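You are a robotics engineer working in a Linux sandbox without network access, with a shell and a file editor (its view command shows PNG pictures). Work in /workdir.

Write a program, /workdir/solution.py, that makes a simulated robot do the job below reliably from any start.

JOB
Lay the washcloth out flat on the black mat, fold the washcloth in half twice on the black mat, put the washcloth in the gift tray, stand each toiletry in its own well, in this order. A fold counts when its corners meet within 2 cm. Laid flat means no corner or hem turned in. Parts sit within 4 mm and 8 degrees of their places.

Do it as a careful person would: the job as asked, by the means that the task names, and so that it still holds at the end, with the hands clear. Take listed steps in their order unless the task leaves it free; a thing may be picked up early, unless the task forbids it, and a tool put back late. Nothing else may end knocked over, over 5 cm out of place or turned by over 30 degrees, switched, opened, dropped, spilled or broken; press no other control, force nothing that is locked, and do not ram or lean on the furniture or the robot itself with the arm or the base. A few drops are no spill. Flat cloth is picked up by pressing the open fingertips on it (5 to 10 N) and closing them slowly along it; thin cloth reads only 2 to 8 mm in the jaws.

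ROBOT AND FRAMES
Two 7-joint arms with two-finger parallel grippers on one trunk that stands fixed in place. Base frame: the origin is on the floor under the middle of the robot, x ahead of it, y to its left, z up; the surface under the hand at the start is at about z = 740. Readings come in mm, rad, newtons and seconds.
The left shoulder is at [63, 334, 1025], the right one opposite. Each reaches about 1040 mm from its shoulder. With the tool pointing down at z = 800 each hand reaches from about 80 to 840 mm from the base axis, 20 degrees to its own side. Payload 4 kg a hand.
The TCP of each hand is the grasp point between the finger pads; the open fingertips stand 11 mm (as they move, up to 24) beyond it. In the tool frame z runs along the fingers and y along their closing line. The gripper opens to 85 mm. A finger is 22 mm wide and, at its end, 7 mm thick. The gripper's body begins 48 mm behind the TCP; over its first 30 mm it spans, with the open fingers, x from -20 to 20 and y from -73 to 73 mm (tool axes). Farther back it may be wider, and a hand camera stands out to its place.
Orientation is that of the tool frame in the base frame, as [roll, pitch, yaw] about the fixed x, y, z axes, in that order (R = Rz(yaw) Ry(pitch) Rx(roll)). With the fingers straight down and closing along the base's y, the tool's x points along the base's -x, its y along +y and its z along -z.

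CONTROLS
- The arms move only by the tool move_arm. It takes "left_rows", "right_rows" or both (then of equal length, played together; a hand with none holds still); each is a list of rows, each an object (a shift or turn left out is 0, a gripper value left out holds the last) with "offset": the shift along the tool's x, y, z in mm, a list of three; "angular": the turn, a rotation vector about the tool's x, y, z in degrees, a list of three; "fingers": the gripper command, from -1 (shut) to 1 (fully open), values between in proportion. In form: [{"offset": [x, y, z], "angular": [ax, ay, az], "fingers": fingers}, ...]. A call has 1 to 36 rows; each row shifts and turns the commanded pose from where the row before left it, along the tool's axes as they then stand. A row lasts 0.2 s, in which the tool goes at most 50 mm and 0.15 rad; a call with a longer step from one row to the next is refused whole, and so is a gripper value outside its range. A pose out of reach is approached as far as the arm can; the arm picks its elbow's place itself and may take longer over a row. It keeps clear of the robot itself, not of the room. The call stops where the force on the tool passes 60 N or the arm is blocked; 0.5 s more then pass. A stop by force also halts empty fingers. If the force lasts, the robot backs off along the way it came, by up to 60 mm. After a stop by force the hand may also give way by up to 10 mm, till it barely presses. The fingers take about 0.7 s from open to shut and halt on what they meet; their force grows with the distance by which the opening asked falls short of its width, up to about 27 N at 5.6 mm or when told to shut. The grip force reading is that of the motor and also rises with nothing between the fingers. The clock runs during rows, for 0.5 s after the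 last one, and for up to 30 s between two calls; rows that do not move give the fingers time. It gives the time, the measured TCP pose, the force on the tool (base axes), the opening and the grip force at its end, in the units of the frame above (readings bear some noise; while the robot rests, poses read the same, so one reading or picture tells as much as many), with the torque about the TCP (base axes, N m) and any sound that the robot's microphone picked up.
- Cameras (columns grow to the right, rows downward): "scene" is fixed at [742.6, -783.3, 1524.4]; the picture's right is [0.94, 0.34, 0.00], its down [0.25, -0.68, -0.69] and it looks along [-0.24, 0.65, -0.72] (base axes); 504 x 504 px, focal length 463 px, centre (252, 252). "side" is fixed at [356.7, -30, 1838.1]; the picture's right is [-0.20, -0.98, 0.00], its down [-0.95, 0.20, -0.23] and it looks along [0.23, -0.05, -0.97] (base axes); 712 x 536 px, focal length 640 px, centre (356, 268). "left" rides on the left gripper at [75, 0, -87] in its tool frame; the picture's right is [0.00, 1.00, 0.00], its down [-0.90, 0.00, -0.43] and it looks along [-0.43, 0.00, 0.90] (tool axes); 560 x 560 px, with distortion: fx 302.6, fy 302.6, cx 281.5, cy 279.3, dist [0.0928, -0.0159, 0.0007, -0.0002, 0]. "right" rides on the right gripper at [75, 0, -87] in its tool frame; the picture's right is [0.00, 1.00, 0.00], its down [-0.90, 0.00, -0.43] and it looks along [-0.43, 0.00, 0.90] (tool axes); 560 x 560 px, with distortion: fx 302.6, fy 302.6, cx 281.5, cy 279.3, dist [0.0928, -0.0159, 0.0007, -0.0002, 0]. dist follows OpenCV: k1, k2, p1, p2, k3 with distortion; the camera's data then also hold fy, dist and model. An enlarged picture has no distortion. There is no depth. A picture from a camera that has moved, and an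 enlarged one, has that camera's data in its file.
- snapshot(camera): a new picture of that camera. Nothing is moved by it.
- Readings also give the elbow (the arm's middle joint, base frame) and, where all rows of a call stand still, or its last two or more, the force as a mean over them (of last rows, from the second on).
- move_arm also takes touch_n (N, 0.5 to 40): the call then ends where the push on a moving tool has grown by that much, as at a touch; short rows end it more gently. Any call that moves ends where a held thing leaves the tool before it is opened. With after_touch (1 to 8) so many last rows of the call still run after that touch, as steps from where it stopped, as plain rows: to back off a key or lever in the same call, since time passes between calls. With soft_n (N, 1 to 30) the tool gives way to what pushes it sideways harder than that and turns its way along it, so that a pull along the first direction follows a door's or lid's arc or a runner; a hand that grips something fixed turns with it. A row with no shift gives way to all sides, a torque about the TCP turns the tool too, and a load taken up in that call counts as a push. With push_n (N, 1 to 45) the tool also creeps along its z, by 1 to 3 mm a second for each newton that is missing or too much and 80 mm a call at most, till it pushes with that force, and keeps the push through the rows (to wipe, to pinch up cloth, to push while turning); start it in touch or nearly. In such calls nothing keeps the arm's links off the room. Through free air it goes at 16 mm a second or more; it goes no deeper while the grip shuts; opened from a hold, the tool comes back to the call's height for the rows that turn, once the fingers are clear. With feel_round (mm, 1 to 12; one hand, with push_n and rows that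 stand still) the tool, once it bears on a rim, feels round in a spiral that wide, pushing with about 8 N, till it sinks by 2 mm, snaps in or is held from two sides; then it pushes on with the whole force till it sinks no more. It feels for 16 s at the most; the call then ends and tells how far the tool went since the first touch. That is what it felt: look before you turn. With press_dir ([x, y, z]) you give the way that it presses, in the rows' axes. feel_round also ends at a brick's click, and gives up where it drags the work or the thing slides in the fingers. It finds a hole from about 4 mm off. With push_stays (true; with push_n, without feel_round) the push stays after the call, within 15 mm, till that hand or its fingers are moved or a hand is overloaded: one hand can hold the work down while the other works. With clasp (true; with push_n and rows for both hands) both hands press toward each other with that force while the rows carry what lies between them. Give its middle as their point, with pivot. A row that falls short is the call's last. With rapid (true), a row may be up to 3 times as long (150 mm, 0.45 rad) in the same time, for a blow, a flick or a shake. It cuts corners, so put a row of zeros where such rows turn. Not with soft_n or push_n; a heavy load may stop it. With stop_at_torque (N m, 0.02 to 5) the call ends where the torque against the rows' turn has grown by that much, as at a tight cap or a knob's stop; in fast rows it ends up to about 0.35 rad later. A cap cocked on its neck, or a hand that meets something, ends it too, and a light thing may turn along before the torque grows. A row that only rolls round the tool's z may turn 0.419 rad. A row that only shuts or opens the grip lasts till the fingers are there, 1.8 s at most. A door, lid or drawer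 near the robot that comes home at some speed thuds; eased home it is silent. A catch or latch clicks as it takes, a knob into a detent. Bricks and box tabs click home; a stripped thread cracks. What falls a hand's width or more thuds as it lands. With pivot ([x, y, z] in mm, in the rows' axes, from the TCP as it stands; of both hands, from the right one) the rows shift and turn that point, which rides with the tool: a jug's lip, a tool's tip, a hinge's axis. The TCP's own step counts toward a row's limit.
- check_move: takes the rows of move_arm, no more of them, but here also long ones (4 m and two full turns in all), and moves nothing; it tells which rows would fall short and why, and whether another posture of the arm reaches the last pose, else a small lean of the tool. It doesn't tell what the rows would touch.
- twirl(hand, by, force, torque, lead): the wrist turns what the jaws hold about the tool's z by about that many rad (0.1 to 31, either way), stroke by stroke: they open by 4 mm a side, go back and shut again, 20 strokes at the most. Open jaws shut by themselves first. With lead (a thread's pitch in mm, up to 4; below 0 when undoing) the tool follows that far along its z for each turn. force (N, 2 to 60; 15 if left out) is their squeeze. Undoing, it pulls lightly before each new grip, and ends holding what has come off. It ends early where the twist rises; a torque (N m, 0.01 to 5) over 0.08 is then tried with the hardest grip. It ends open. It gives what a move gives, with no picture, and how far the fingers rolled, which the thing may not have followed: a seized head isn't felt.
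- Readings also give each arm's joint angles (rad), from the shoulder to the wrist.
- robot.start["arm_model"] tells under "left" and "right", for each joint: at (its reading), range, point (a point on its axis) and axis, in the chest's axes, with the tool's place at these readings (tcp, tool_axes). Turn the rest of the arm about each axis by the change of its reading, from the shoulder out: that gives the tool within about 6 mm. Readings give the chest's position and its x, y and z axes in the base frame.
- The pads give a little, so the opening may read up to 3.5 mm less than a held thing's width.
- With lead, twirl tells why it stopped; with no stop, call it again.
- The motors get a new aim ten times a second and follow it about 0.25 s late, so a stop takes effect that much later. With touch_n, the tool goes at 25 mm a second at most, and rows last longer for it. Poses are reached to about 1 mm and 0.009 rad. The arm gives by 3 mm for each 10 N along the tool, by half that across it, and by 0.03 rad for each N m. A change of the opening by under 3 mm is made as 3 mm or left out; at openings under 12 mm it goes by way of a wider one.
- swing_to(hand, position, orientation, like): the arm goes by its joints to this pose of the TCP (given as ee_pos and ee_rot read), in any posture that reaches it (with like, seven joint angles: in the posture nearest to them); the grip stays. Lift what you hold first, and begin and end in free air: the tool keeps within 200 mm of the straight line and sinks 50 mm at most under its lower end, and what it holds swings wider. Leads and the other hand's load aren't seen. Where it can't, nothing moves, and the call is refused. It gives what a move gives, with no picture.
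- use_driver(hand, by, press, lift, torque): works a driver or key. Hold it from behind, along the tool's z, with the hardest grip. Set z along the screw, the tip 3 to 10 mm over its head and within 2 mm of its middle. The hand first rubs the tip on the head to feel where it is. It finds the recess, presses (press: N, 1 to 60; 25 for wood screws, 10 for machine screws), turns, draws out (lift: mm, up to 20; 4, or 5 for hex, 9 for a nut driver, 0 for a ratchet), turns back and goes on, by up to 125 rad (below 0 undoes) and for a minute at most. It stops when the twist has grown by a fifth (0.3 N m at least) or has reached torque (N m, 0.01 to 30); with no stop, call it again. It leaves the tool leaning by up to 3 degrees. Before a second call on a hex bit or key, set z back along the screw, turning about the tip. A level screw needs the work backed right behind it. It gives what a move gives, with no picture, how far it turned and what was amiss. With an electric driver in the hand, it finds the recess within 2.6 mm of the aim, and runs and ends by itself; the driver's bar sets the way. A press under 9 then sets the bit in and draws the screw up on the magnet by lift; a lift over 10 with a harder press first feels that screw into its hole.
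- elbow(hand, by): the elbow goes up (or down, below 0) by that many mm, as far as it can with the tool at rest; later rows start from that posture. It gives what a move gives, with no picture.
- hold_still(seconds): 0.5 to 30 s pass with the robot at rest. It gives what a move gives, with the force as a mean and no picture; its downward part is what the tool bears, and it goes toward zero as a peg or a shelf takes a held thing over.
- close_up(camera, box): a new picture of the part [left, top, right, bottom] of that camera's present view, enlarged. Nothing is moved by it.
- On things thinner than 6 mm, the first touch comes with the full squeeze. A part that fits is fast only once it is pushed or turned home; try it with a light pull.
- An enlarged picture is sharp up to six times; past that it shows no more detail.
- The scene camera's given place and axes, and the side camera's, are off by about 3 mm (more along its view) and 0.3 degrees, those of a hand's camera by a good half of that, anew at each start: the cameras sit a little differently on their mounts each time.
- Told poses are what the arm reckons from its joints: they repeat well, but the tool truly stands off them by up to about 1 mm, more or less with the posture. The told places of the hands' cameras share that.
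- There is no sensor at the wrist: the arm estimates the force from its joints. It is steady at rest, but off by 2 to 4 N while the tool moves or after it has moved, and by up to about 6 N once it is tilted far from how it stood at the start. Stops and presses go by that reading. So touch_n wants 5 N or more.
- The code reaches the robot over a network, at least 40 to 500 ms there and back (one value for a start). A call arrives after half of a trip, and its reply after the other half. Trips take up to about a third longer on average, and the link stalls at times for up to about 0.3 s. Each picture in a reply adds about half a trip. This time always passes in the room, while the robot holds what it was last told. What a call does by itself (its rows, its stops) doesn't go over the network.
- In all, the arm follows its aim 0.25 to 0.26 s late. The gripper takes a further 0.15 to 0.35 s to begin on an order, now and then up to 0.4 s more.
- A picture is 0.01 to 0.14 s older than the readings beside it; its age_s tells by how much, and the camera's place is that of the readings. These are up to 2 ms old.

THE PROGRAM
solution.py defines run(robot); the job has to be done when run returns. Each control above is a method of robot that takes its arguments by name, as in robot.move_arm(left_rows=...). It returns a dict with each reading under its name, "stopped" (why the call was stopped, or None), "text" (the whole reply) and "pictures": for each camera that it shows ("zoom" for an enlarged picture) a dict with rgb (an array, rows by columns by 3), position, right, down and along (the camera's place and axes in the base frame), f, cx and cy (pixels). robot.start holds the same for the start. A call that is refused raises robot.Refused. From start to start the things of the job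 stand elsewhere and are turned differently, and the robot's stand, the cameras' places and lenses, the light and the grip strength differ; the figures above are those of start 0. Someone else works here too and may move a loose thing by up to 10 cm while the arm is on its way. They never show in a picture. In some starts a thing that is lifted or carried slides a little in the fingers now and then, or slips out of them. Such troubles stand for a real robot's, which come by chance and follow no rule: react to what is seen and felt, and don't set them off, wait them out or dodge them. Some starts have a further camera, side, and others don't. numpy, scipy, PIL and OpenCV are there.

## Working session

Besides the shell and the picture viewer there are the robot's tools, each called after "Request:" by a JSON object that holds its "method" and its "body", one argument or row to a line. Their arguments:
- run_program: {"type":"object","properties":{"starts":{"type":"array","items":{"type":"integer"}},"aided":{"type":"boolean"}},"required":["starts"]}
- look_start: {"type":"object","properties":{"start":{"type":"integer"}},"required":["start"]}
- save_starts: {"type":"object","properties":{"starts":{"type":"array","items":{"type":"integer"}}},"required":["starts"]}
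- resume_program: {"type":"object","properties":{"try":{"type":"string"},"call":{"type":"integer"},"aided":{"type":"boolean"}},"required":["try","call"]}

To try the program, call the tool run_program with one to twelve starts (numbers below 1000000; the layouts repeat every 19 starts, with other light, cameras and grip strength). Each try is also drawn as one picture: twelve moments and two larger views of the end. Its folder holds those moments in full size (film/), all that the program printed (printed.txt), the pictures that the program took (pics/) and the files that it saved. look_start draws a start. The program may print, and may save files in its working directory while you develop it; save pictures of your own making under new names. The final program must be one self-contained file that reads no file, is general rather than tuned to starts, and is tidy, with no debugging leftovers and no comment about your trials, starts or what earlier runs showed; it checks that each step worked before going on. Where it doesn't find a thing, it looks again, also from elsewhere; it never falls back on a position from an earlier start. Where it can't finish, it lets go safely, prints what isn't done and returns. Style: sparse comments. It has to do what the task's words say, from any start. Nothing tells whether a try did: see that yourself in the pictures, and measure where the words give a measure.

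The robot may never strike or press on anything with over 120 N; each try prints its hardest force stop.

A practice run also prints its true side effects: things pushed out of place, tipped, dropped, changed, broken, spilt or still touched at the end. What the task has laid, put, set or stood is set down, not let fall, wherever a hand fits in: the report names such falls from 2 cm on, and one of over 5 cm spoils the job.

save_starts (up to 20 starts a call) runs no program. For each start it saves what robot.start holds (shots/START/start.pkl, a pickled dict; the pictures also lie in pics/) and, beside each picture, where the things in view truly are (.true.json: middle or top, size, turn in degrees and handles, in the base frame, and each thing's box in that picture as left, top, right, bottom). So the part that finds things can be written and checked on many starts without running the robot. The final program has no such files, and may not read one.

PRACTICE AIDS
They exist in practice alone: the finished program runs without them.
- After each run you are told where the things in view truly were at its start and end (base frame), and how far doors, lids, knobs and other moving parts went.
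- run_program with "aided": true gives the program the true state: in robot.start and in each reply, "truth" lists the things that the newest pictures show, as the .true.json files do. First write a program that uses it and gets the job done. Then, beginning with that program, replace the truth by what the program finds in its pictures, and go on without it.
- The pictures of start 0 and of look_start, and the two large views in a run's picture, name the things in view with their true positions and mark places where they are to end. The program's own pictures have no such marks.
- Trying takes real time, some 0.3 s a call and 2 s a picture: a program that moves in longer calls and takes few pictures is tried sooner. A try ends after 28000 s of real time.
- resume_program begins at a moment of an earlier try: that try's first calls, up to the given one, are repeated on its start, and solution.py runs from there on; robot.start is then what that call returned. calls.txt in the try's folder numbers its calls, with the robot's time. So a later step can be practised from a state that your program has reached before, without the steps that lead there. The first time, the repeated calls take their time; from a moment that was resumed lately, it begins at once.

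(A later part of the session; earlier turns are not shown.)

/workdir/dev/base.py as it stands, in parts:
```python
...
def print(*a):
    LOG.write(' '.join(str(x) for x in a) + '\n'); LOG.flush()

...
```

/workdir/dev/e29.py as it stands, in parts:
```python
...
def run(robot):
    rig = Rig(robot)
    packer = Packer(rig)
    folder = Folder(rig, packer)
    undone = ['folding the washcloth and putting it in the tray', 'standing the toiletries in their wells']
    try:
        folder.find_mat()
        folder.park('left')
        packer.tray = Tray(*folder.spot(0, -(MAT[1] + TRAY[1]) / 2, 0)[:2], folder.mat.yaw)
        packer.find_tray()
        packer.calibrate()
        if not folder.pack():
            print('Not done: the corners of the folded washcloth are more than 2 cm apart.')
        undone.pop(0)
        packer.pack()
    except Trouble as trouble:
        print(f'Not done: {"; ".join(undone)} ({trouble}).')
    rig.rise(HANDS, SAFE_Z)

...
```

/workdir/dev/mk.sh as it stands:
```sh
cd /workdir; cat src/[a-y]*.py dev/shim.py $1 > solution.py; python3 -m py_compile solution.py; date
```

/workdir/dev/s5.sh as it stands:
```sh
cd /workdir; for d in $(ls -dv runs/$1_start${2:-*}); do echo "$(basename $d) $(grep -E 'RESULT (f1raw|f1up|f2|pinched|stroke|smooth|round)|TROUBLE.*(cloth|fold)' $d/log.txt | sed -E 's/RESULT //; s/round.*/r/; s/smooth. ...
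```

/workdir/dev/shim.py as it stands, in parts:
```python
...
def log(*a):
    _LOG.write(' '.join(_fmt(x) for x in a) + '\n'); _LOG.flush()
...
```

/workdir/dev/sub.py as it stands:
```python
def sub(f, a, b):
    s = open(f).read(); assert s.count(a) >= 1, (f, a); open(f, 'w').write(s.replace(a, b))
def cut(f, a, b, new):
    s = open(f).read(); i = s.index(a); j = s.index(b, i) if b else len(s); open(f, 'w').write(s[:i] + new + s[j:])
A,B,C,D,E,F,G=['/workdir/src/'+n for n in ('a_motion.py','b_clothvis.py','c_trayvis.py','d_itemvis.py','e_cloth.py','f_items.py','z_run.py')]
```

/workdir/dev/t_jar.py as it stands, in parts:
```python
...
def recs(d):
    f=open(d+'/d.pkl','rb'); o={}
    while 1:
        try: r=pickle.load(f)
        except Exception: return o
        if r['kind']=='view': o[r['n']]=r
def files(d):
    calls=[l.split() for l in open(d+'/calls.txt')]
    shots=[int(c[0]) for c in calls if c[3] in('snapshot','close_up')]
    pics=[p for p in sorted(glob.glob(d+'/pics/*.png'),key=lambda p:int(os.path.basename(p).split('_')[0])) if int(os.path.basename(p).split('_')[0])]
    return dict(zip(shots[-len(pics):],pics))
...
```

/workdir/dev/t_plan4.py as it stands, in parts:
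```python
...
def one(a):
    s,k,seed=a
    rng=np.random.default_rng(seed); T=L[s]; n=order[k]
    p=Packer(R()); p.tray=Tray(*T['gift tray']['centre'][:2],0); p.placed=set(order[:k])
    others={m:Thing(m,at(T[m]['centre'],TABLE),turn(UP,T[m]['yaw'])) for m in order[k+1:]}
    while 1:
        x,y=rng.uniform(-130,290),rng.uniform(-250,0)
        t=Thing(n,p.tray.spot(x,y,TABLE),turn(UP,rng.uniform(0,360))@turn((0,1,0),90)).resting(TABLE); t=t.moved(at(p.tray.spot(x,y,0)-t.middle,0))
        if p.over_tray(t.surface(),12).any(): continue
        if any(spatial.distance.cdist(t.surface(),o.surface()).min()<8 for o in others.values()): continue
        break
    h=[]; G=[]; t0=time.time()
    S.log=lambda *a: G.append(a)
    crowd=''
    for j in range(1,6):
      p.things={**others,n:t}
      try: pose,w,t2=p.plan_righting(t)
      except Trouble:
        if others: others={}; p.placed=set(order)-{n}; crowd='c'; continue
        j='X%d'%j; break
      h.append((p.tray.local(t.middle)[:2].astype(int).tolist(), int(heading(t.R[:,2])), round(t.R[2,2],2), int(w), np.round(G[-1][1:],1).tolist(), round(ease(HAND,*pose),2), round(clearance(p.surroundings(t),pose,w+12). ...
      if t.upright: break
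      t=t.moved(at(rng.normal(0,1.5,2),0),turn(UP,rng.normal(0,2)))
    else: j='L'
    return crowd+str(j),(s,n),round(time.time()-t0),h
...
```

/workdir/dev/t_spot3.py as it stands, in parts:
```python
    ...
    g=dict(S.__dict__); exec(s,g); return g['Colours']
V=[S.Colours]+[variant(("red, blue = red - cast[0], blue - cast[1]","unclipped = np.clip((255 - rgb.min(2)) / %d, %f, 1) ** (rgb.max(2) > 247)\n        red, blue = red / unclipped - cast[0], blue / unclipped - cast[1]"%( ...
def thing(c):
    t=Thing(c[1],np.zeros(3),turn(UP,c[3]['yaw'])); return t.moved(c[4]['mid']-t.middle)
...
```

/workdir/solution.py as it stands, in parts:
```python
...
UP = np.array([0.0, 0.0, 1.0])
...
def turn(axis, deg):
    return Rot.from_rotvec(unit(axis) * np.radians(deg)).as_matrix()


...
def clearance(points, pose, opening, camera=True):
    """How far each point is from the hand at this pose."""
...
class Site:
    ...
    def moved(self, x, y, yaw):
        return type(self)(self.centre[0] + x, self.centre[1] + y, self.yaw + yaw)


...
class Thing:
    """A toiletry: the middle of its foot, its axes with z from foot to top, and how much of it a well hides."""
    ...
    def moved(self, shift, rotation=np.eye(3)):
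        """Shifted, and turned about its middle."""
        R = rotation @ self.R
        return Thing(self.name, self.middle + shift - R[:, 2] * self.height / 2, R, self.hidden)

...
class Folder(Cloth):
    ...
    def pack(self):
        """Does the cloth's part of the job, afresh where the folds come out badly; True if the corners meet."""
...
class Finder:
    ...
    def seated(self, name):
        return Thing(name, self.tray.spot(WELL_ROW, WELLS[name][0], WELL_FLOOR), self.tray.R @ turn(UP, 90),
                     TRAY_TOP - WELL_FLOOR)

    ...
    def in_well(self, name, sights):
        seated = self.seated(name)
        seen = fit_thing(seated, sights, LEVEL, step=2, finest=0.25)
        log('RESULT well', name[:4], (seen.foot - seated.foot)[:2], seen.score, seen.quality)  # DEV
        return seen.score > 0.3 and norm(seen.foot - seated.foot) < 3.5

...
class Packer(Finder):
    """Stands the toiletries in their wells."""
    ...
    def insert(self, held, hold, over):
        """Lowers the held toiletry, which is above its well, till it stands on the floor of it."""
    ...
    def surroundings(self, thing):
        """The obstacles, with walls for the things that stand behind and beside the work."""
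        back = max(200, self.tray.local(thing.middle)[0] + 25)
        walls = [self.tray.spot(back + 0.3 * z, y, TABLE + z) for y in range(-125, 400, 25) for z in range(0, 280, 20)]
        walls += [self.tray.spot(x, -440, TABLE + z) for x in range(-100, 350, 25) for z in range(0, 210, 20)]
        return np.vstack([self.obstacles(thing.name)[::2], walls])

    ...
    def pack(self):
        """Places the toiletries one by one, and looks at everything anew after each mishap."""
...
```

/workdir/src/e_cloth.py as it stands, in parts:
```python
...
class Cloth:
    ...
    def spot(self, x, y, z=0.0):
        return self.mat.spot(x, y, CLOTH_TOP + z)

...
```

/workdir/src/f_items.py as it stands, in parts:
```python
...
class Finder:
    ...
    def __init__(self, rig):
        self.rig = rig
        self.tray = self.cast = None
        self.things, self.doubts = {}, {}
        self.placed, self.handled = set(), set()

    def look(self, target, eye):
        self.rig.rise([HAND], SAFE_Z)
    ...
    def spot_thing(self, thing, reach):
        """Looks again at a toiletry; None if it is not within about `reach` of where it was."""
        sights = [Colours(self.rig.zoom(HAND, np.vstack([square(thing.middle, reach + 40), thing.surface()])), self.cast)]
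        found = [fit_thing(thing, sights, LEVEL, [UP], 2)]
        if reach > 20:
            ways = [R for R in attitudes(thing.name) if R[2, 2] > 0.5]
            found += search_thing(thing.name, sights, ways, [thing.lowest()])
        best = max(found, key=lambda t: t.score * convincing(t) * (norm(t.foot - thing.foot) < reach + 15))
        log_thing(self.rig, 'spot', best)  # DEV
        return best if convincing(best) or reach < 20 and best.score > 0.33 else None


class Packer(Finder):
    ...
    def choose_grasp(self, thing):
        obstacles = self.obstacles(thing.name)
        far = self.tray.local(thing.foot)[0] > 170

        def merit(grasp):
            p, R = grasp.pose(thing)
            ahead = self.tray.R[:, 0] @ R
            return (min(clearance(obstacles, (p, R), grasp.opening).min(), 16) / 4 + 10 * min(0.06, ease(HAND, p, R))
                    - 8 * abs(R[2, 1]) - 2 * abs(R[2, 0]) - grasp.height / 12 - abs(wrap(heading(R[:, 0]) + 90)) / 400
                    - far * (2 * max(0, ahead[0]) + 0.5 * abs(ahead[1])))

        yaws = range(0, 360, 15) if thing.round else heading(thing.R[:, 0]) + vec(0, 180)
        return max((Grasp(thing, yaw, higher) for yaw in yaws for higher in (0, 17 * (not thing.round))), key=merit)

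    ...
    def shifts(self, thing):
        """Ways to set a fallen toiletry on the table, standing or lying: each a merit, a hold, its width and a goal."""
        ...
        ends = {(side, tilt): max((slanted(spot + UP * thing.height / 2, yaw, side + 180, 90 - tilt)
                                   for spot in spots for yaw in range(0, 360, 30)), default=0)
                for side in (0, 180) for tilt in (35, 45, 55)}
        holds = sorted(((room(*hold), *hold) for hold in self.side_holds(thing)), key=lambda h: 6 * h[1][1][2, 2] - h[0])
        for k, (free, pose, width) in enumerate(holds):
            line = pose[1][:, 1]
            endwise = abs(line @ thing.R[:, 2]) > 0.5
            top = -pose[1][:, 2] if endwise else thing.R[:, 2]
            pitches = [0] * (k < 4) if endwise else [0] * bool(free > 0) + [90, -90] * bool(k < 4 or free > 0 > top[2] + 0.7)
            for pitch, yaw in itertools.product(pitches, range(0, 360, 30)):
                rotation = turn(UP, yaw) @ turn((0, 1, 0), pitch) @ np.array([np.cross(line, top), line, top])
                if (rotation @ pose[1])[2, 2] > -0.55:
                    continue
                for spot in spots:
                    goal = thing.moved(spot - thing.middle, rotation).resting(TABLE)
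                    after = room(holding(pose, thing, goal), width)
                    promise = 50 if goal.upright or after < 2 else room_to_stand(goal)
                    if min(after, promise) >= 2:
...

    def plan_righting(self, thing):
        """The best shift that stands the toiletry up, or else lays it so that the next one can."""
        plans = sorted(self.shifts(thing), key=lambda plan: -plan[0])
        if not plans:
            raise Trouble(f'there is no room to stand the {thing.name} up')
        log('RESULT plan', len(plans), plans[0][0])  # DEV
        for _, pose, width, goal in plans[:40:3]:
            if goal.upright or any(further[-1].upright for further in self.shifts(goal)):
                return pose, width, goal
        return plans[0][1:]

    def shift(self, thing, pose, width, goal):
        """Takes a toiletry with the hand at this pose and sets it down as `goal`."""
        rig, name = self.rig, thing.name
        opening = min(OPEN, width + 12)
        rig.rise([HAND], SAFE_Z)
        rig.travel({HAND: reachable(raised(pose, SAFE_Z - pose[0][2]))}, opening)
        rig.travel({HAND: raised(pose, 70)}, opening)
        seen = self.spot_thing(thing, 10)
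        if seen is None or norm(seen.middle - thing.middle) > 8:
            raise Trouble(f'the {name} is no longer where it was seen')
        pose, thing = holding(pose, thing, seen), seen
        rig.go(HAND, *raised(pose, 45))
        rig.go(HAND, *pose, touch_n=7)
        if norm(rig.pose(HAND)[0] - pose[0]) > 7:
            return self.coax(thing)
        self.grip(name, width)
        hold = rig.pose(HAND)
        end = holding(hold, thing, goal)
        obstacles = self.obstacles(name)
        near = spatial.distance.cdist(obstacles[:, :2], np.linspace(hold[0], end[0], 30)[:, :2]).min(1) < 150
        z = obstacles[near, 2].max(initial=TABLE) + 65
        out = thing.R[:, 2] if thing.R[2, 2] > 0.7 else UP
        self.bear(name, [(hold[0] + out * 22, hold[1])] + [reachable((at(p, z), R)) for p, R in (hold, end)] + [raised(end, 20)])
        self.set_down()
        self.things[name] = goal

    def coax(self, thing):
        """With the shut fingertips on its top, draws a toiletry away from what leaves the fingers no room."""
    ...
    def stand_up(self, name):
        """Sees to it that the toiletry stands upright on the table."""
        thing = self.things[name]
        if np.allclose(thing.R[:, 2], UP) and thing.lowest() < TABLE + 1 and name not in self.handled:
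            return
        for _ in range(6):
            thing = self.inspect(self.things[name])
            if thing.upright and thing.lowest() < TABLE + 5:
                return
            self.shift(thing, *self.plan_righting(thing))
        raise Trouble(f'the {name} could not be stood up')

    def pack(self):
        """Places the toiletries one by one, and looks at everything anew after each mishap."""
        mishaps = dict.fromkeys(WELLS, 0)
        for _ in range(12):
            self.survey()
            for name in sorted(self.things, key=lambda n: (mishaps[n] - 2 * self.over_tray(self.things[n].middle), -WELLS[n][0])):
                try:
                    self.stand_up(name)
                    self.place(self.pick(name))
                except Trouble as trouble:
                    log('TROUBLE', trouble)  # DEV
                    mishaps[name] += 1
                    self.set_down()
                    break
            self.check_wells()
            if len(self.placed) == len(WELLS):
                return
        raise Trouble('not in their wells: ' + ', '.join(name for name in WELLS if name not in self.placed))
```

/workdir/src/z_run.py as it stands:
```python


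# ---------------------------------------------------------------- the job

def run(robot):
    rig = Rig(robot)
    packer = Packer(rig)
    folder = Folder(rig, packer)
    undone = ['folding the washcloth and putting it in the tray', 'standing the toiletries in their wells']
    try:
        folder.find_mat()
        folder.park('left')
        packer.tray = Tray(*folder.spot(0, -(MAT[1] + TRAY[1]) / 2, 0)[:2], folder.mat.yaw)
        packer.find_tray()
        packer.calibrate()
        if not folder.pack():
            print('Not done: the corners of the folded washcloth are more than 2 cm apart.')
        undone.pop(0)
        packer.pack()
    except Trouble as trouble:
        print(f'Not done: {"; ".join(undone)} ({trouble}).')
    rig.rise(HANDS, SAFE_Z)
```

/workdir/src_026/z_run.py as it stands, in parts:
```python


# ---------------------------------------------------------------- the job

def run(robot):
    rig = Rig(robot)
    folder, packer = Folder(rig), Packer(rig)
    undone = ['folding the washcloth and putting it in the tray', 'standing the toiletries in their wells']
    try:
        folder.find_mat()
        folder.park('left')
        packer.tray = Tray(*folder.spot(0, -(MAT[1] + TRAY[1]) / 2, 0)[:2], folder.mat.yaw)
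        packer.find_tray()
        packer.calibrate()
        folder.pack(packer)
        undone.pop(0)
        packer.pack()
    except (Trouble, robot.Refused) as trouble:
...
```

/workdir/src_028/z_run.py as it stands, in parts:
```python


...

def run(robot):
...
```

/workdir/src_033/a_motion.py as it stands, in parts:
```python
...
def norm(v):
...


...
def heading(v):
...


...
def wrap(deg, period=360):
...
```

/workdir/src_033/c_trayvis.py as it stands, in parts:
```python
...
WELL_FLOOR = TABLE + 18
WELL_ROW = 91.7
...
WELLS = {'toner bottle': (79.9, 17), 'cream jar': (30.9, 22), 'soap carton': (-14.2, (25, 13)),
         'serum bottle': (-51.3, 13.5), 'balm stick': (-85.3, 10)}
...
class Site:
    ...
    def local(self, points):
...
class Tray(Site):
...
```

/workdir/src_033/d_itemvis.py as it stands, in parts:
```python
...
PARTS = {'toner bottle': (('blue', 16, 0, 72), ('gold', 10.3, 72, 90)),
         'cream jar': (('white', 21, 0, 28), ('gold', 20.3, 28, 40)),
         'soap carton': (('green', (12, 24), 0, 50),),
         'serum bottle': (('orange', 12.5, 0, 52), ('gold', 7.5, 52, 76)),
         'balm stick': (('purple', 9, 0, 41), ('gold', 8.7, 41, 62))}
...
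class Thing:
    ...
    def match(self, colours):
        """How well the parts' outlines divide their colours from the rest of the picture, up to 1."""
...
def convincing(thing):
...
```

View /workdir/dev/v.png

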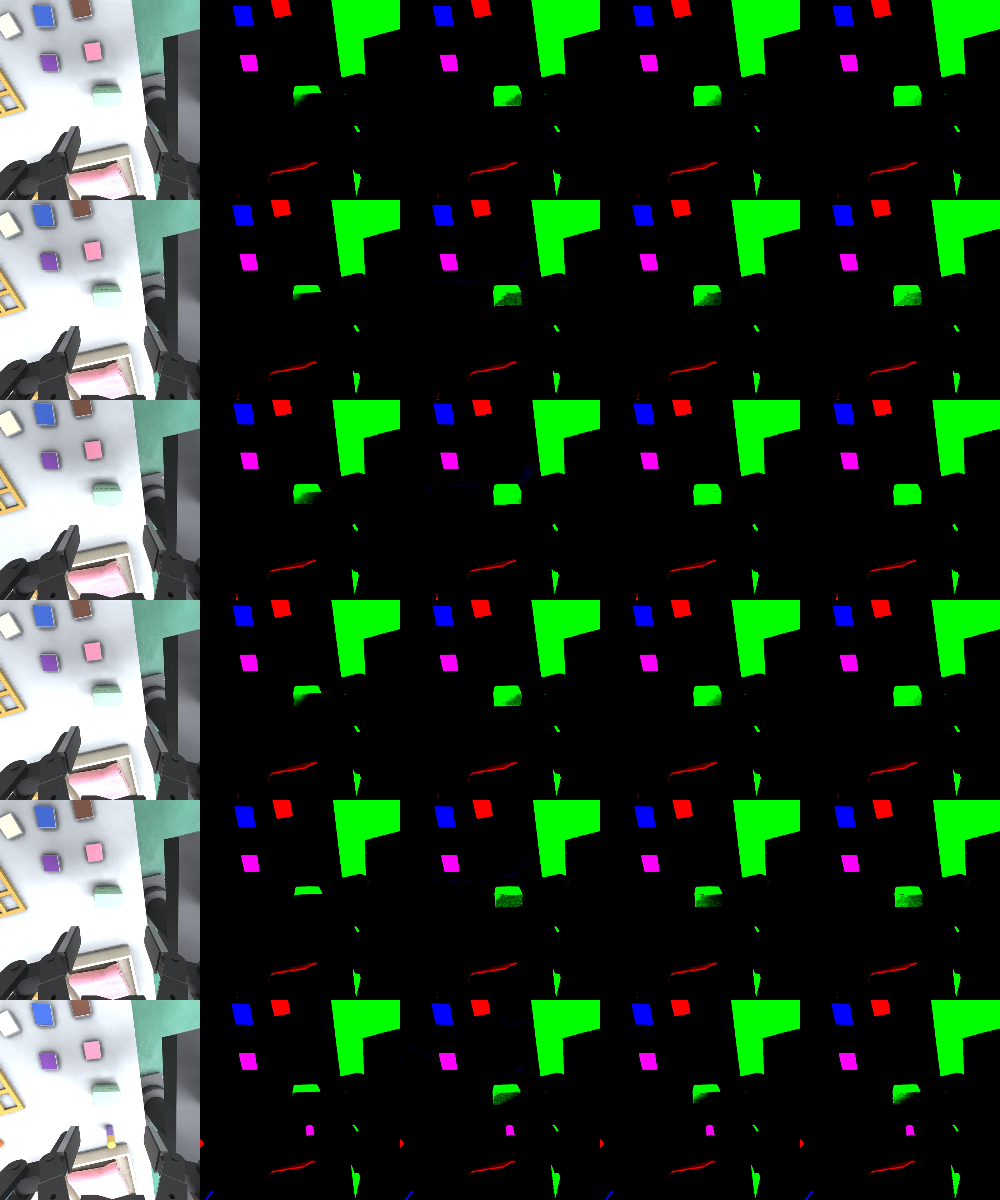

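```bash
cd /workdir/dev; python3 - <<'E'
from sub import *
sub(D,'''        red, blue = red - cast[0], blue - cast[1]
''','''        tint = np.clip((255 - rgb.min(2)) / 40, 0, 1)
        gain = 1 + 1.5 * (rgb.max(2) > 247) * (red < -0.02)  # overexposed greens and blues turn pale
        red, blue = gain * (red - tint * cast[0]), gain * (blue - tint * cast[1])
''')
sub(F,'''        return best if convincing(best) or reach < 20 and best.score > 0.33 else None
''','''        return best if convincing(best) or best.score > 0.2 + norm(best.foot - thing.foot) / 50 else None
''')
sub(F,'''            pitches = [0] * (k < 4) if endwise else [0] * bool(free > 0) + [90, -90] * bool(k < 4 or free > 0 > top[2] + 0.7)
''','''            pitches = [0] * (k < 4) if endwise else [0, 90, -90] if k < 4 or free > 0 > top[2] + 0.7 else [0] * bool(free > 0)
''')
sub(F,'''        self.placed, self.handled = set(), set()
''','''        self.placed, self.handled = set(), set()
        self.mishaps = dict.fromkeys(WELLS, 0)
''')
sub(F,'''        far = self.tray.local(thing.foot)[0] > 170
''','''        far = self.tray.local(thing.foot)[0] > 170
        side = -90 + 120 * self.mishaps[thing.name]
''')
sub(F,"abs(wrap(heading(R[:, 0]) + 90)) / 400","abs(wrap(heading(R[:, 0]) - side)) / 400")
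cut(F,'''    def plan_righting(self''','''    def shift(self''','''    def plan_righting(self, thing):
        """The best shift that stands the toiletry up, or else lays it so that the next one can; None if there is none."""
        plans = [plan[1:] for plan in sorted(self.shifts(thing), key=lambda plan: -plan[0])]
        log('RESULT plan', len(plans))  # DEV
        for pose, width, goal in plans[:40:3]:
            if goal.upright or any(further[-1].upright for further in self.shifts(goal)):
                return pose, width, goal
        return plans[0] if plans else None

''')
sub(F,'''            self.shift(thing, *self.plan_righting(thing))
''','''            plan = self.plan_righting(thing)
            if plan:
                self.shift(thing, *plan)
            elif self.mishaps[name] > 1:
                self.coax(thing)
            else:
                break
''')
sub(F,'''        mishaps = dict.fromkeys(WELLS, 0)
        for _ in range(12):''','''        for _ in range(14):''')
sub(F,"(mishaps[n] - 2","(self.mishaps[n] - 2")
sub(F,"                    mishaps[name] += 1","                    self.mishaps[name] += 1")
E
cd ..; sh dev/mk.sh src/z_run.py; sh dev/s5.sh 035 | cut -c1-900; grep -h "RESULT well" runs/035_start*/log.txt | awk '$NF>0.2 && $(NF-1)<0.42' | sort | uniq -c | sort -k7 -n | head -20
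```

```text
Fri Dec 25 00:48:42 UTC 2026
035_start75 rrrrrrSM 275 269 275 273 z 1 7 0 8|f1raw -6,6,13 -24,18,4|u(6,0) -6,6,13 -24,18,4|u(5,0) -4,7,11 -24,18,5|u(4,0) -3,7,9 -24,18,5|u(2,-1) -1,8,9 -24,18,5|u(21,-2) -1,8,9 -24,18,5|u(17,0) -1,8,9 -19,13,6|u(15,2) -1,8,9 -17,13,6|u(3,6) -4,7,9 -6,8,6|L 16j1l15 -6,3,6 3,15,16 5,2,20|S|L 14j-5l8 -8,1,7 -2,7,18 2,-6,21|pinched -8,1,7 -2,6,19 -1,-9,22|TRAY 10j-6l3 -13,3,7 -12,2,18 -11,-9,22|

035_start76 rrSM 279 272 272 270 z  2 13  4  0|f1raw 5,7,4 8,9,9|u(-10,-5) 5,7,4 8,9,9|u(-11,-3) 3,6,4 8,9,9|u(0,0) -6,2,7 8,9,9|u(-10,-5) -6,2,7 8,9,9|u(-1,1) -6,2,7 -2,7,12|L 13j-9l4 -7,2,5 -3,6,12 -4,-9,17|S|L 15j-3l11 -4,5,5 2,12,12 0,-3,17|S|L 15j-3l10 -3,3,5 4,11,12 2,-3,17|S|L 15j-5l9 -3,3,5 3,10,12 2,-4,17|pinched -2,3,5 3,10,12 0,-6,17|TRAY 15j-5l5 -5,4,5 -2,9,12 -5,-6,16|

035_start77 rrSM 278 277 277 274 z 0 3 5 0|f1raw 0,2,19 3,12,8|u(0,2) 0,2,19 3,12,8|u(-5,0) 0,2,19 3,12,8|u(1,0) 0,2,19 -1,10,9|L 14j1l13 -3,1,5 4,14,13 2,2,17|S|L 12j-3l9 -3,0,5 3,10,12 0,-2,17|pinched -3,-1,5 1,9,13 -2,-4,17|TRAY 21j7l5 -5,6,5 -1,22,10 -6,9,15|rrrrSM 276 274 272 273 z 0 9 6 0|f1raw 1,3,8 6,14,2|u(-4,2) 1,3,8 6,14,2|u(0,4) -1,4,9 6,14,2|u(-4,0) 2,7,10 5,14,2|u(-2,-1) 0,6,10 5,14,2|u(-1,-2) 0,6,10 5,14,2|L 22j0l15 -1,5,8 14,16,7 3,2,12|S|L 9j-4l4 -2,4,7 10,8,8 1,-5,11|pinched -1,4,7 13,9,8 1,-8,11|TRAY 34j-12l9 -5,4,9 10,14,10 -11,-12,12|rrrrSM 277 276 277 273 z 4 0 0 0|f1raw -2,4,12 2,12,17|u(2,0) -2,4,12 2,12,17|u(-1,0) -2,4,12 2,12,17|L 15j1l14 -3,4,5 3,14,9 2,1,22|S|L 12j0l11 -2,1,5 3,11,9 3,-3,22|S|L 11j8l11 -3,1,5 3,10,9 3,-3,22|S|L 14j-8l5 -2,-2,5 4,4,9 4,-9,21|pinched -2,-2,5 5,5,9 4,-9,22|TRAY 13j10l3 -4,-1,5 1,3,10 -1,-12,22|

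035_start78 rrrrSM 278 273 277 277 z 1 0 0 0|f1raw 48,0,47 76,14,12|u(-7,0) 4,5,14 -1,9,13|u(-1,0) 1,4,16 -1,9,14|u(1,4) 1,4,16 -1,9,14|u(0,1) 1,4,16 0,11,13|L 40j-27l12 -2,4,9 4,11,12 8,-39,48|S|L 22j7l21 -2,9,5 4,21,9 1,7,19|S|L 15j-6l8 -2,3,7 3,8,12 1,-6,21|pinched -2,3,7 3,8,11 0,-5,21|TRAY 14j0l0 -3,4,7 1,10,12 1,-3,21|

035_start79 rrrSM 277 273 276 274 z 0 1 5 0|f1raw 5,4,21 -6,9,8|u(-5,1) 5,4,21 -6,9,8|u(-1,0) 2,4,21 -6,9,8|u(4,0) 2,4,21 -6,9,8|u(1,1) 2,4,21 -4,8,8|L 12j-10l0 -4,5,9 1,4,14 4,-6,20|S|L 10j-4l2 -4,7,8 0,7,13 4,-1,19|S|L 10j-4l3 -4,7,8 0,7,13 4,0,19|pinched -4,7,8 0,7,13 3,-2,19|TRAY 8j0l0 -6,8,6 -5,10,12 -1,3,18|

035_start81 rrSM 278 272 275 275 z 0 0 6 0|f1raw 4,5,20 -9,14,8|u(-2,0) 4,5,20 -9,14,8|u(6,-1) 4,5,20 -9,14,8|u(1,1) 4,5,20 -5,11,8|L 18j5l16 -1,4,5 8,19,11 10,7,18|S|L 11j-1l9 -1,3,6 6,11,12 6,0,18|pinched -1,2,6 5,10,13 5,-4,18|TRAY 14j-6l6 -6,0,5 -3,8,11 -7,-8,16|

035_start83 rrSM 278 275 276 276 z 1 2 4 0|f1raw 41,6,20 59,16,21|u(0,1) -6,4,16 -11,12,7|u(10,1) -6,4,16 -11,12,7|u(-2,1) -6,4,16 -2,7,8|L 12j0l12 -7,4,5 0,12,12 0,0,18|S|L 11j-3l8 -7,2,6 0,9,12 0,-3,18|pinched -7,2,6 0,10,12 -1,-4,18|TRAY 12j-7l4 -11,2,4 -4,8,11 -6,-6,17|

035_start84 rrr! cloth is out of reach|rrrrSM 274 274 275 278 z 5 0 0 0|f1raw 0,0,6 6,11,11|u(-2,3) 0,0,6 6,11,11|u(0,0) -1,3,5 6,11,11|u(0,0) -1,3,5 6,11,11|L 21j2l17 -1,3,5 9,17,13 2,3,25|S|L 16j-6l9 -3,1,5 5,8,13 -1,-7,25|pinched -2,1,5 5,5,14 -3,-12,24|TRAY 15j-10l5 -4,-1,4 2,3,14 -6,-10,24|

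035_start85 rrSM 277 274 275 276 z 0 0 4 0|f1raw -2,3,14 -5,13,12|u(3,2) -2,3,14 -5,13,12|u(0,-1) 0,5,10 -5,13,12|u(5,-2) 0,5,10 -5,13,12|u(0,0) 0,5,10 0,10,12|L 20j10l19 0,4,5 3,19,10 6,8,18|S|L 13j0l12 -1,2,5 0,13,9 2,0,18|S|L 12j-2l10 -1,3,5 0,10,11 2,-1,18|pinched 0,3,5 0,11,11 0,-2,18|TRAY 18j4l7 -4,1,5 -6,17,8 -6,6,16|rrrrrSM 279 274 275 277 z  0 10  3  0|f1raw -3,7,9 -6,14,15|u(2,0) -3,7,9 -6,14,15|u(8,-1) -3,7,9 -6,14,15|u(0,4) -2,7,9 3,8,14|u(0,1) -2,7,9 2,11,14|L 18j6l16 -4,5,6 5,18,4 6,8,17|S|L 12j-2l9 -4,1,6 6,9,7 5,-3,17|pinched -4,2,6 5,9,7 4,-5,17|TRAY 12j0l1 -5,8,6 4,17,7 3,5,17|

035_start86 rrSM 276 274 273 274 z 0 0 7 0|f1raw 2,4,13 -5,14,9|u(-1,1) 2,4,13 -5,14,9|u(2,-3) 2,4,13 -5,14,9|L 12j4l12 2,4,5 2,13,12 5,6,19|S|L 10j0l9 0,3,5 -1,9,11 2,1,19|pinched 1,3,6 0,9,12 0,-3,19|TRAY 10j-7l4 -1,2,5 -2,3,11 -1,-7,18|

035_start90 rrSM 279 272 276 277 z 0 0 5 0|f1raw 3,9,13 -18,19,10|u(-5,-1) 3,9,13 -18,19,10|u(0,0) -2,7,12 -18,19,10|u(14,-5) -2,7,12 -18,19,10|u(11,0) -2,7,12 -15,15,12|u(0,4) -2,6,13 -7,11,15|u(4,2) -2,6,13 -9,13,12|L 15j0l15 -3,5,5 4,18,10 11,4,18|S|L 15j-6l7 -6,2,5 -2,10,10 5,-5,18|pinched -6,2,5 -2,10,11 1,-10,18|TRAY 19j-8l0 -10,2,4 -5,11,11 -5,-9,18|rrrrrrSM 278 272 276 276 z 0 4 5 0|f1raw 8,5,12 -9,18,6|u(-4,1) 8,5,12 -9,18,6|u(-6,0) 6,6,12 -9,18,6|u(-6,1) 3,5,12 -9,18,6|u(0,0) -2,5,13 -9,18,6|u(-1,0) -2,5,13 -9,18,6|L 10j-1l9 -3,4,6 -1,9,10 3,0,21|pinched -3,4,6 -1,7,11 2,-4,21|TRAY 12j-11l5 -7,-11,6 -7,-3,9 -7,-13,20|

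035_start93 rrSM 275 273 275 275 z 2 0 5 1|f1raw 2,7,11 -10,18,7|u(-5,-1) 2,7,11 -10,18,7|u(2,1) -3,4,9 -10,18,7|u(10,-5) -3,4,9 -10,18,7|u(0,4) -4,3,10 -2,9,8|u(1,-1) -4,3,10 -2,12,8|L 12j3l12 -3,3,5 2,13,13 4,4,19|S|L 9j0l8 -2,3,5 4,9,12 5,1,18|pinched -2,3,5 4,10,12 3,1,18|TRAY 13j3l2 -4,4,5 0,16,11 0,6,17|

      1 RESULT well tone [-0.0, 0.6] 0.32 0.43
      1 RESULT well crea [-0.4, 0.4] 0.33 0.47
      1 RESULT well crea [-0.5, 0.6] 0.33 0.46
      1 RESULT well tone [-0.2, 0.9] 0.33 0.43
      1 RESULT well crea [-0.1, -0.7] 0.34 0.46
      1 RESULT well crea [-0.4, 0.6] 0.34 0.48
      1 RESULT well crea [-0.5, 0.5] 0.34 0.47
      1 RESULT well crea [-0.1, 0.7] 0.35 0.47
      1 RESULT well crea [-0.4, 0.7] 0.35 0.47
      1 RESULT well crea [-0.3, 0.4] 0.36 0.49
      1 RESULT well crea [0.1, 0.2] 0.36 0.49
      1 RESULT well tone [-0.2, 0.6] 0.36 0.48
      1 RESULT well crea [-0.4, 0.4] 0.37 0.50
      1 RESULT well crea [0.0, 0.4] 0.39 0.81
      1 RESULT well crea [0.1, 0.1] 0.39 0.81
      1 RESULT well crea [0.3, 0.3] 0.40 0.83
      1 RESULT well crea [-0.4, 0.3] 0.41 0.56
      1 RESULT well crea [-0.5, -0.2] 0.41 0.86
      1 RESULT well crea [0.3, 0.5] 0.41 0.80
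```

```bash
cd /workdir/dev; cat > t_well.py <<'E'
from t_jar import *
rows=[]
for d in sorted(glob.glob('/workdir/runs/03[01245-9]_start*')+glob.glob('/workdir/runs/02[678]_start*')):
    if '032_start51' in d: continue
    try: L=open(d+'/log.txt').read().split('\n'); R=recs(d); Fs=files(d)
    except Exception: continue
    n=None
    for i,l in enumerate(L):
        if re.match(r'#\d+ snaps',l): n=int(l.split()[0][1:])
        m=re.match(r'RESULT well (\w+) (\[.*?\]) (\S+) (\S+)',l)
        if m and n in R and R[n]['truth']:
            name=[k for k in PARTS if k[:4]==m[1]][0]
            T={t['name']:t for t in R[n]['truth'] if 'centre' in t}
            if 'gift tray' not in T: continue
            tr=Tray(*T['gift tray']['centre'][:2],T['gift tray']['yaw']+90)
            e=np.array([99,99,99]) if name not in T else T[name]['centre']-tr.spot(WELL_ROW,WELLS[name][0],WELL_FLOOR+PARTS[name][-1][3]/2)
            two=L[i-1].startswith('RESULT well') or L[i+1].startswith('RESULT well')
            rows.append((name,norm(e)<4,two,float(m[3]),float(m[4]),round(norm(eval(m[2])),1),d[-11:],n,np.round(e).tolist(),T.get(name,{}).get('tilt')))
for n in PARTS:
    for two in (0,1):
        P=sorted(r[3:] for r in rows if r[0]==n and r[1] and r[2]==two); N=sorted(r[3:] for r in rows if r[0]==n and not r[1] and r[2]==two)
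        print(n,two,len(P),'low',[p[:5] for p in P[:3]],'maxoff',max(p[2] for p in P),'\n    neg',len(N),N[-3:])
E
python3 t_well.py
```

```text
toner bottle 0 65 low [(0.5, 0.44, 0.7, '028_start16', 671), (0.5, 0.46, 1.3, '035_start93', 438), (0.5, 0.48, 0.8, '034_start68', 446)] maxoff 2.5 
    neg 0 []
toner bottle 1 271 low [(0.32, 0.43, 0.6, '035_start93', 462), (0.33, 0.43, 0.9, '035_start93', 490), (0.36, 0.48, 0.6, '035_start93', 448)] maxoff 3.4 
    neg 77 [(0.01, 0.0, 5.2, '034_start67', 540, [105.0, -128.0, -47.0], 90), (0.01, 0.0, 11.3, '035_start79', 269, [78.0, -117.0, -18.0], 0), (0.02, 0.0, 7.0, '035_start84', 339, [-81.0, -301.0, -47.0], 90)]
cream jar 0 64 low [(0.47, 0.85, 0.8, '026_start22', 350), (0.5, 0.92, 0.2, '034_start71', 358), (0.5, 0.92, 0.7, '035_start90', 372)] maxoff 1.3 
    neg 0 []
cream jar 1 235 low [(0.3, 0.42, 0.9, '/027_start7', 468), (0.32, 0.43, 1.0, '028_start15', 221), (0.32, 0.44, 0.4, '/027_start7', 568)] maxoff 2.2 
    neg 113 [(0.15, 0.0, 2.0, '034_start71', 268, [-101.0, -193.0, -18.0], 0), (0.15, 0.0, 2.0, '034_start71', 330, [-101.0, -193.0, -18.0], 0), (0.15, 0.0, 2.4, '027_start14', 174, [-69.0, -192.0, -18.0], 0)]
soap carton 0 61 low [(0.55, 0.74, 0.2, '028_start16', 695), (0.55, 0.74, 0.3, '035_start86', 446), (0.56, 0.74, 0.4, '034_start70', 504)] maxoff 1.3 
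    neg 0 []
soap carton 1 186 low [(0.63, 0.82, 0.1, '028_start15', 332), (0.67, 0.79, 2.0, '026_start18', 470), (0.72, 0.85, 0.9, '026_start18', 346)] maxoff 2.0 
    neg 162 [(0.35, 0.57, 4.0, '034_start74', 275, [-1.0, -11.0, 5.0], 109), (0.4, 0.56, 4.8, '034_start73', 519, [0.0, -10.0, 4.0], 74), (0.43, 0.56, 6.5, '034_start72', 250, [0.0, 4.0, 5.0], 90)]
serum bottle 0 56 low [(0.43, 0.58, 2.8, '026_start28', 199), (0.43, 0.6, 2.2, '034_start71', 308), (0.43, 0.6, 2.6, '035_start77', 671)] maxoff 3.4 
    neg 0 []
serum bottle 1 152 low [(0.45, 0.64, 1.1, '035_start93', 241), (0.47, 0.64, 0.9, '026_start18', 470), (0.48, 0.61, 1.1, '035_start93', 368)] maxoff 2.2 
    neg 196 [(0.16, 0.08, 3.4, '027_start10', 329, [2.0, -31.0, -8.0], 90), (0.17, 0.0, 23.2, '035_start83', 212, [3.0, -50.0, -8.0], 90), (0.17, 0.09, 3.4, '027_start10', 309, [2.0, -31.0, -8.0], 90)]
balm stick 0 61 low [(0.44, 0.0, 0.9, '/028_start2', 294), (0.44, 0.0, 1.4, '032_start38', 221), (0.45, 0.08, 1.4, '035_start86', 360)] maxoff 2.1 
    neg 0 []
balm stick 1 176 low [(0.4, 0.26, 2.6, '026_start18', 470), (0.42, 0.19, 1.0, '028_start15', 406), (0.42, 0.19, 1.2, '026_start20', 665)] maxoff 2.6 
    neg 172 [(0.17, 0.0, 16.1, '/027_start7', 270, [1.0, -34.0, -19.0], 33), (0.17, 0.0, 16.1, '/027_start7', 516, [0.0, -35.0, -19.0], 35), (0.17, 0.0, 16.1, '/027_start7', 593, [0.0, -35.0, -19.0], 35)]
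```

```bash
cd /workdir/dev; cat >> t_well.py <<'E'
for a,k in ((0.2,0.05),(0.2,0.06),(0.18,0.06),(0.17,0.065)):
    m=lambda r:r[3]-a-k*r[5]
    print(a,k,[(round(m(r),2),r[0][:4],r[3],r[5]) for r in sorted((r for r in rows if r[1]),key=m)[:4]],[(round(m(r),2),r[0][:4],r[3],r[5]) for r in sorted((r for r in rows if not r[1]),key=m)[-4:]])
E
python3 t_well.py | tail -4
```

```text
0.2 0.05 [(0.05, 'crea', 0.3, 0.9), (0.07, 'seru', 0.44, 3.4), (0.07, 'crea', 0.32, 1.0), (0.07, 'balm', 0.4, 2.6)] [(-0.08, 'crea', 0.13, 0.1), (-0.07, 'crea', 0.13, 0.0), (-0.05, 'soap', 0.35, 4.0), (-0.04, 'soap', 0.4, 4.8)]
0.2 0.06 [(0.04, 'seru', 0.44, 3.4), (0.04, 'balm', 0.4, 2.6), (0.05, 'crea', 0.3, 0.9), (0.06, 'crea', 0.32, 1.0)] [(-0.08, 'crea', 0.13, 0.2), (-0.08, 'crea', 0.12, 0.0), (-0.08, 'crea', 0.13, 0.1), (-0.07, 'crea', 0.13, 0.0)]
0.18 0.06 [(0.06, 'seru', 0.44, 3.4), (0.06, 'balm', 0.4, 2.6), (0.07, 'crea', 0.3, 0.9), (0.08, 'crea', 0.32, 1.0)] [(-0.06, 'crea', 0.13, 0.2), (-0.06, 'crea', 0.12, 0.0), (-0.06, 'crea', 0.13, 0.1), (-0.05, 'crea', 0.13, 0.0)]
0.17 0.065 [(0.05, 'seru', 0.44, 3.4), (0.06, 'balm', 0.4, 2.6), (0.07, 'crea', 0.3, 0.9), (0.08, 'seru', 0.44, 3.0)] [(-0.05, 'crea', 0.13, 0.2), (-0.05, 'crea', 0.12, 0.0), (-0.05, 'crea', 0.13, 0.1), (-0.04, 'crea', 0.13, 0.0)]
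```

```bash
cd /workdir/dev; python3 - <<'E'
from sub import *
sub(F,"return seen.score > 0.3 and norm(seen.foot - seated.foot) < 3.5","return seen.score > 0.18 + 0.06 * norm(seen.foot - seated.foot)")
s=open('e29.py').read()
s=s.replace("if not folder.pack():","if False:").replace("< 0.33","< 0.5").replace("> 1350","> 900")
open('e30.py','w').write(s)
s=open('t_plan4.py').read()
s=s.replace("except Trouble:","except TypeError:").replace("np.round(G[-1][1:],1).tolist()","G[-1][1]")
open('t_plan4.py','w').write(s)
E
cd ..; sh dev/mk.sh dev/e30.py; cat > dev/t_plan5.py <<'E'
import sys,time,os; os.chdir('/tmp'); sys.path.insert(0,'/workdir')
from solution import *
class R: pass
for tx,ty in ((376,-190),(426,-90),(526,-240),(626,-290)):
  for n,x,y,z,tilt,yaw in (('serum bottle',58,-118,778,31,90),('serum bottle',16,-122,775,43,80),('balm stick',76,-116,771,25,90),('toner bottle',60,-122,785,25,90),('serum bottle',148,-40,778,31,180)):
    p=Packer(R()); p.tray=Tray(tx,ty,0); p.placed=set(PARTS)-{n}
    t=Thing(n,np.zeros(3),turn(UP,yaw)@turn((0,1,0),tilt)); t=t.moved(p.tray.spot(x,y,z)-t.middle)
    p.things={n:t}; pl=p.plan_righting(t)
    print(tx,n,x,tilt,pl and (pl[0][1][:,2].round(2),pl[1],pl[2].upright,round(clearance(p.surroundings(t),pl[0],pl[1]+12).min(),1)))
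E
python3 dev/t_plan5.py; python3 dev/t_plan4.py 1 | cut -c1-250 | sed 's/np.float64//g'
```

```text
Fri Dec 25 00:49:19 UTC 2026
376 serum bottle 58 31 (array([ 0.,  0., -1.]), np.float64(25.0), np.True_, np.float64(2.0))
376 serum bottle 16 43 (array([ 0.,  0., -1.]), np.float64(25.0), np.True_, np.float64(3.0))
376 balm stick 76 25 (array([ 0. ,  0.3, -1. ]), np.int64(18), np.True_, np.float64(0.9))
376 toner bottle 60 25 (array([ 0. ,  0.4, -0.9]), np.int64(32), np.True_, np.float64(7.8))
376 serum bottle 148 31 (array([ 0.2, -0. , -1. ]), np.float64(25.0), np.True_, np.float64(2.2))
426 serum bottle 58 31 (array([ 0.,  0., -1.]), np.float64(25.0), np.True_, np.float64(2.0))
426 serum bottle 16 43 (array([ 0.,  0., -1.]), np.float64(25.0), np.True_, np.float64(3.0))
426 balm stick 76 25 (array([ 0. ,  0.3, -1. ]), np.int64(18), np.True_, np.float64(0.9))
426 toner bottle 60 25 (array([ 0. ,  0.4, -0.9]), np.int64(32), np.True_, np.float64(7.8))
426 serum bottle 148 31 (array([ 0.2, -0. , -1. ]), np.float64(25.0), np.True_, np.float64(2.2))
526 serum bottle 58 31 (array([ 0.,  0., -1.]), np.float64(25.0), np.True_, np.float64(2.0))
526 serum bottle 16 43 (array([ 0. ,  0.1, -1. ]), np.float64(25.0), np.True_, np.float64(3.0))
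526 balm stick 76 25 (array([ 0. ,  0.3, -0.9]), np.int64(18), np.True_, np.float64(1.0))
526 toner bottle 60 25 (array([ 0. ,  0.3, -0.9]), np.int64(32), np.True_, np.float64(6.9))
526 serum bottle 148 31 (array([ 0.2, -0. , -1. ]), np.float64(25.0), np.True_, np.float64(2.2))
626 serum bottle 58 31 (array([ 0.,  0., -1.]), np.float64(25.0), np.True_, np.float64(2.0))
626 serum bottle 16 43 (array([ 0. ,  0.1, -1. ]), np.float64(25.0), np.True_, np.float64(3.0))
626 balm stick 76 25 (array([ 0. ,  0.3, -0.9]), np.int64(18), np.True_, np.float64(1.0))
626 toner bottle 60 25 (array([ 0. ,  0.5, -0.9]), np.int64(32), np.True_, np.float64(8.7))
626 serum bottle 148 31 (array([ 0.2, -0. , -1. ]), np.float64(25.0), np.True_, np.float64(2.2))
Counter({'2': 63, '1': 18, 'c3': 11, 'c2': 2, 'cL': 1}) 27
2 (0, 'toner bottle') 1 [([232, -48], 89, (0.0), 32, 63, (0.31), 0), ([51, -180], -120, (0.0), 32, 145, (0.17), 24)]
1 (1, 'toner bottle') 0 [([282, -37], -91, (0.0), 32, 40, -1.09, 0)]
2 (2, 'serum bottle') 1 [([183, -44], 96, (0.0), 25, 40, (0.59), 0), ([117, -178], -92, (0.0), 25, 95, (0.31), 51)]
c2 (3, 'toner bottle') 1 [([48, -193], -60, (0.0), 32, 158, (0.74), 31)]
c2 (3, 'cream jar') 1 [([154, -200], -104, (0.0), 42, 64, (0.19), 19)]
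2 (4, 'toner bottle') 1 [([218, -54], -103, (0.0), 32, 24, (0.16), 0), ([118, -179], -93, (0.0), 32, 48, (0.61), 20)]
2 (4, 'cream jar') 1 [([176, -30], 46, (0.0), 42, 7, (0.29), 0), ([120, -176], -118, (0.0), 42, 33, (0.15), 8)]
c3 (5, 'cream jar') 2 [([193, -200], 70, (0.0), 42, 88, (0.73), 38), ([190, -180], -89, (0.0), 42, 104, (0.62), 39)]
c3 (7, 'toner bottle') 2 [([174, -148], 20, (0.0), 32, 66, (0.04), 1), ([118, -174], -62, (0.0), 32, 240, (0.16), 44)]
c3 (7, 'cream jar') 2 [([269, -169], -62, (0.0), 42, 15, (0.73), 0), ([190, -180], -61, (0.0), 42, 97, (0.45), 28)]
2 (7, 'soap carton') 1 [([224, -40], 136, (0.0), 48, 37, (0.65), 0), ([187, -177], -92, (0.0), 48, 3, (0.31), 10)]
c3 (7, 'serum bottle') 2 [([117, -142], 168, (0.0), 76, 4, (0.15), 18), ([121, -177], -58, (0.0), 25, 102, (0.13), 25)]
2 (8, 'toner bottle') 1 [([250, -36], -158, (0.0), 32, 34, (0.67), 0), ([261, -232], 116, (0.0), 32, 135, (0.17), 14)]
2 (8, 'serum bottle') 2 [([198, -89], 13, (0.0), 25, 89, (0.59), 0), ([190, -177], -84, (0.0), 25, 159, (0.57), 38)]
c3 (9, 'toner bottle') 2 [([154, -207], 120, (0.0), 32, 39, (0.34), 33), ([121, -181], -88, (0.0), 32, 111, (0.1), 34)]
2 (9, 'serum bottle') 1 [([183, -115], -83, (0.0), 25, 10, (0.39), 0), ([123, -180], -85, (0.0), 25, 80, (0.1), 34)]
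c3 (11, 'soap carton') 4 [([109, -159], -136, (0.0), 50, 98, (0.65), 16), ([49, -177], -91, (-0.0), 48, 138, (0.12), 12)]
2 (11, 'balm stick') 2 [([197, -52], -102, (0.0), 18, 104, (0.49), 0), ([191, -178], -119, (0.0), 18, 166, (0.11), 19)]
c3 (13, 'cream jar') 2 [([140, -245], -165, (0.0), 42, 110, (0.72), 47), ([142, -245], -122, (0.0), 42, 126, (0.4), 17)]
c3 (14, 'toner bottle') 2 [([264, -11], -68, (0.0), 32, 33, -1.07, 0), ([-19, -176], -89, (0.0), 32, 213, (0.66), 61)]
c3 (14, 'cream jar') 2 [([198, -222], 99, (0.0), 40, 66, (0.22), 58), ([121, -177], -120, (-0.0), 42, 159, (0.57), 45)]
cL (14, 'soap carton') 27 [([272, -235], 62, (0.0), 50, 2, (0.11), 38), ([-19, -233], -87, (0.0), 50, 96, (0.6), 67), ([-20, -232], -120, (0.0), 50, 96, (0.59), 65), ([-19, -235], -119, np.f
c3 (17, 'cream jar') 8 [([284, -20], 75, (0.0), 40, 62, (0.11), 13), ([257, -233], -118, (-0.0), 42, 116, (0.29), 24)]
c3 (17, 'soap carton') 2 [([243, -161], 130, (0.0), 50, 92, (0.22), 20), ([189, -176], -64, (-0.0), 48, 107, (0.23), 7)]
2 (17, 'serum bottle') 1 [([-110, -192], -27, (0.0), 25, 91, (0.11), 0), ([-90, -232], -32, (0.0), 25, 115, (0.61), 36)]
```

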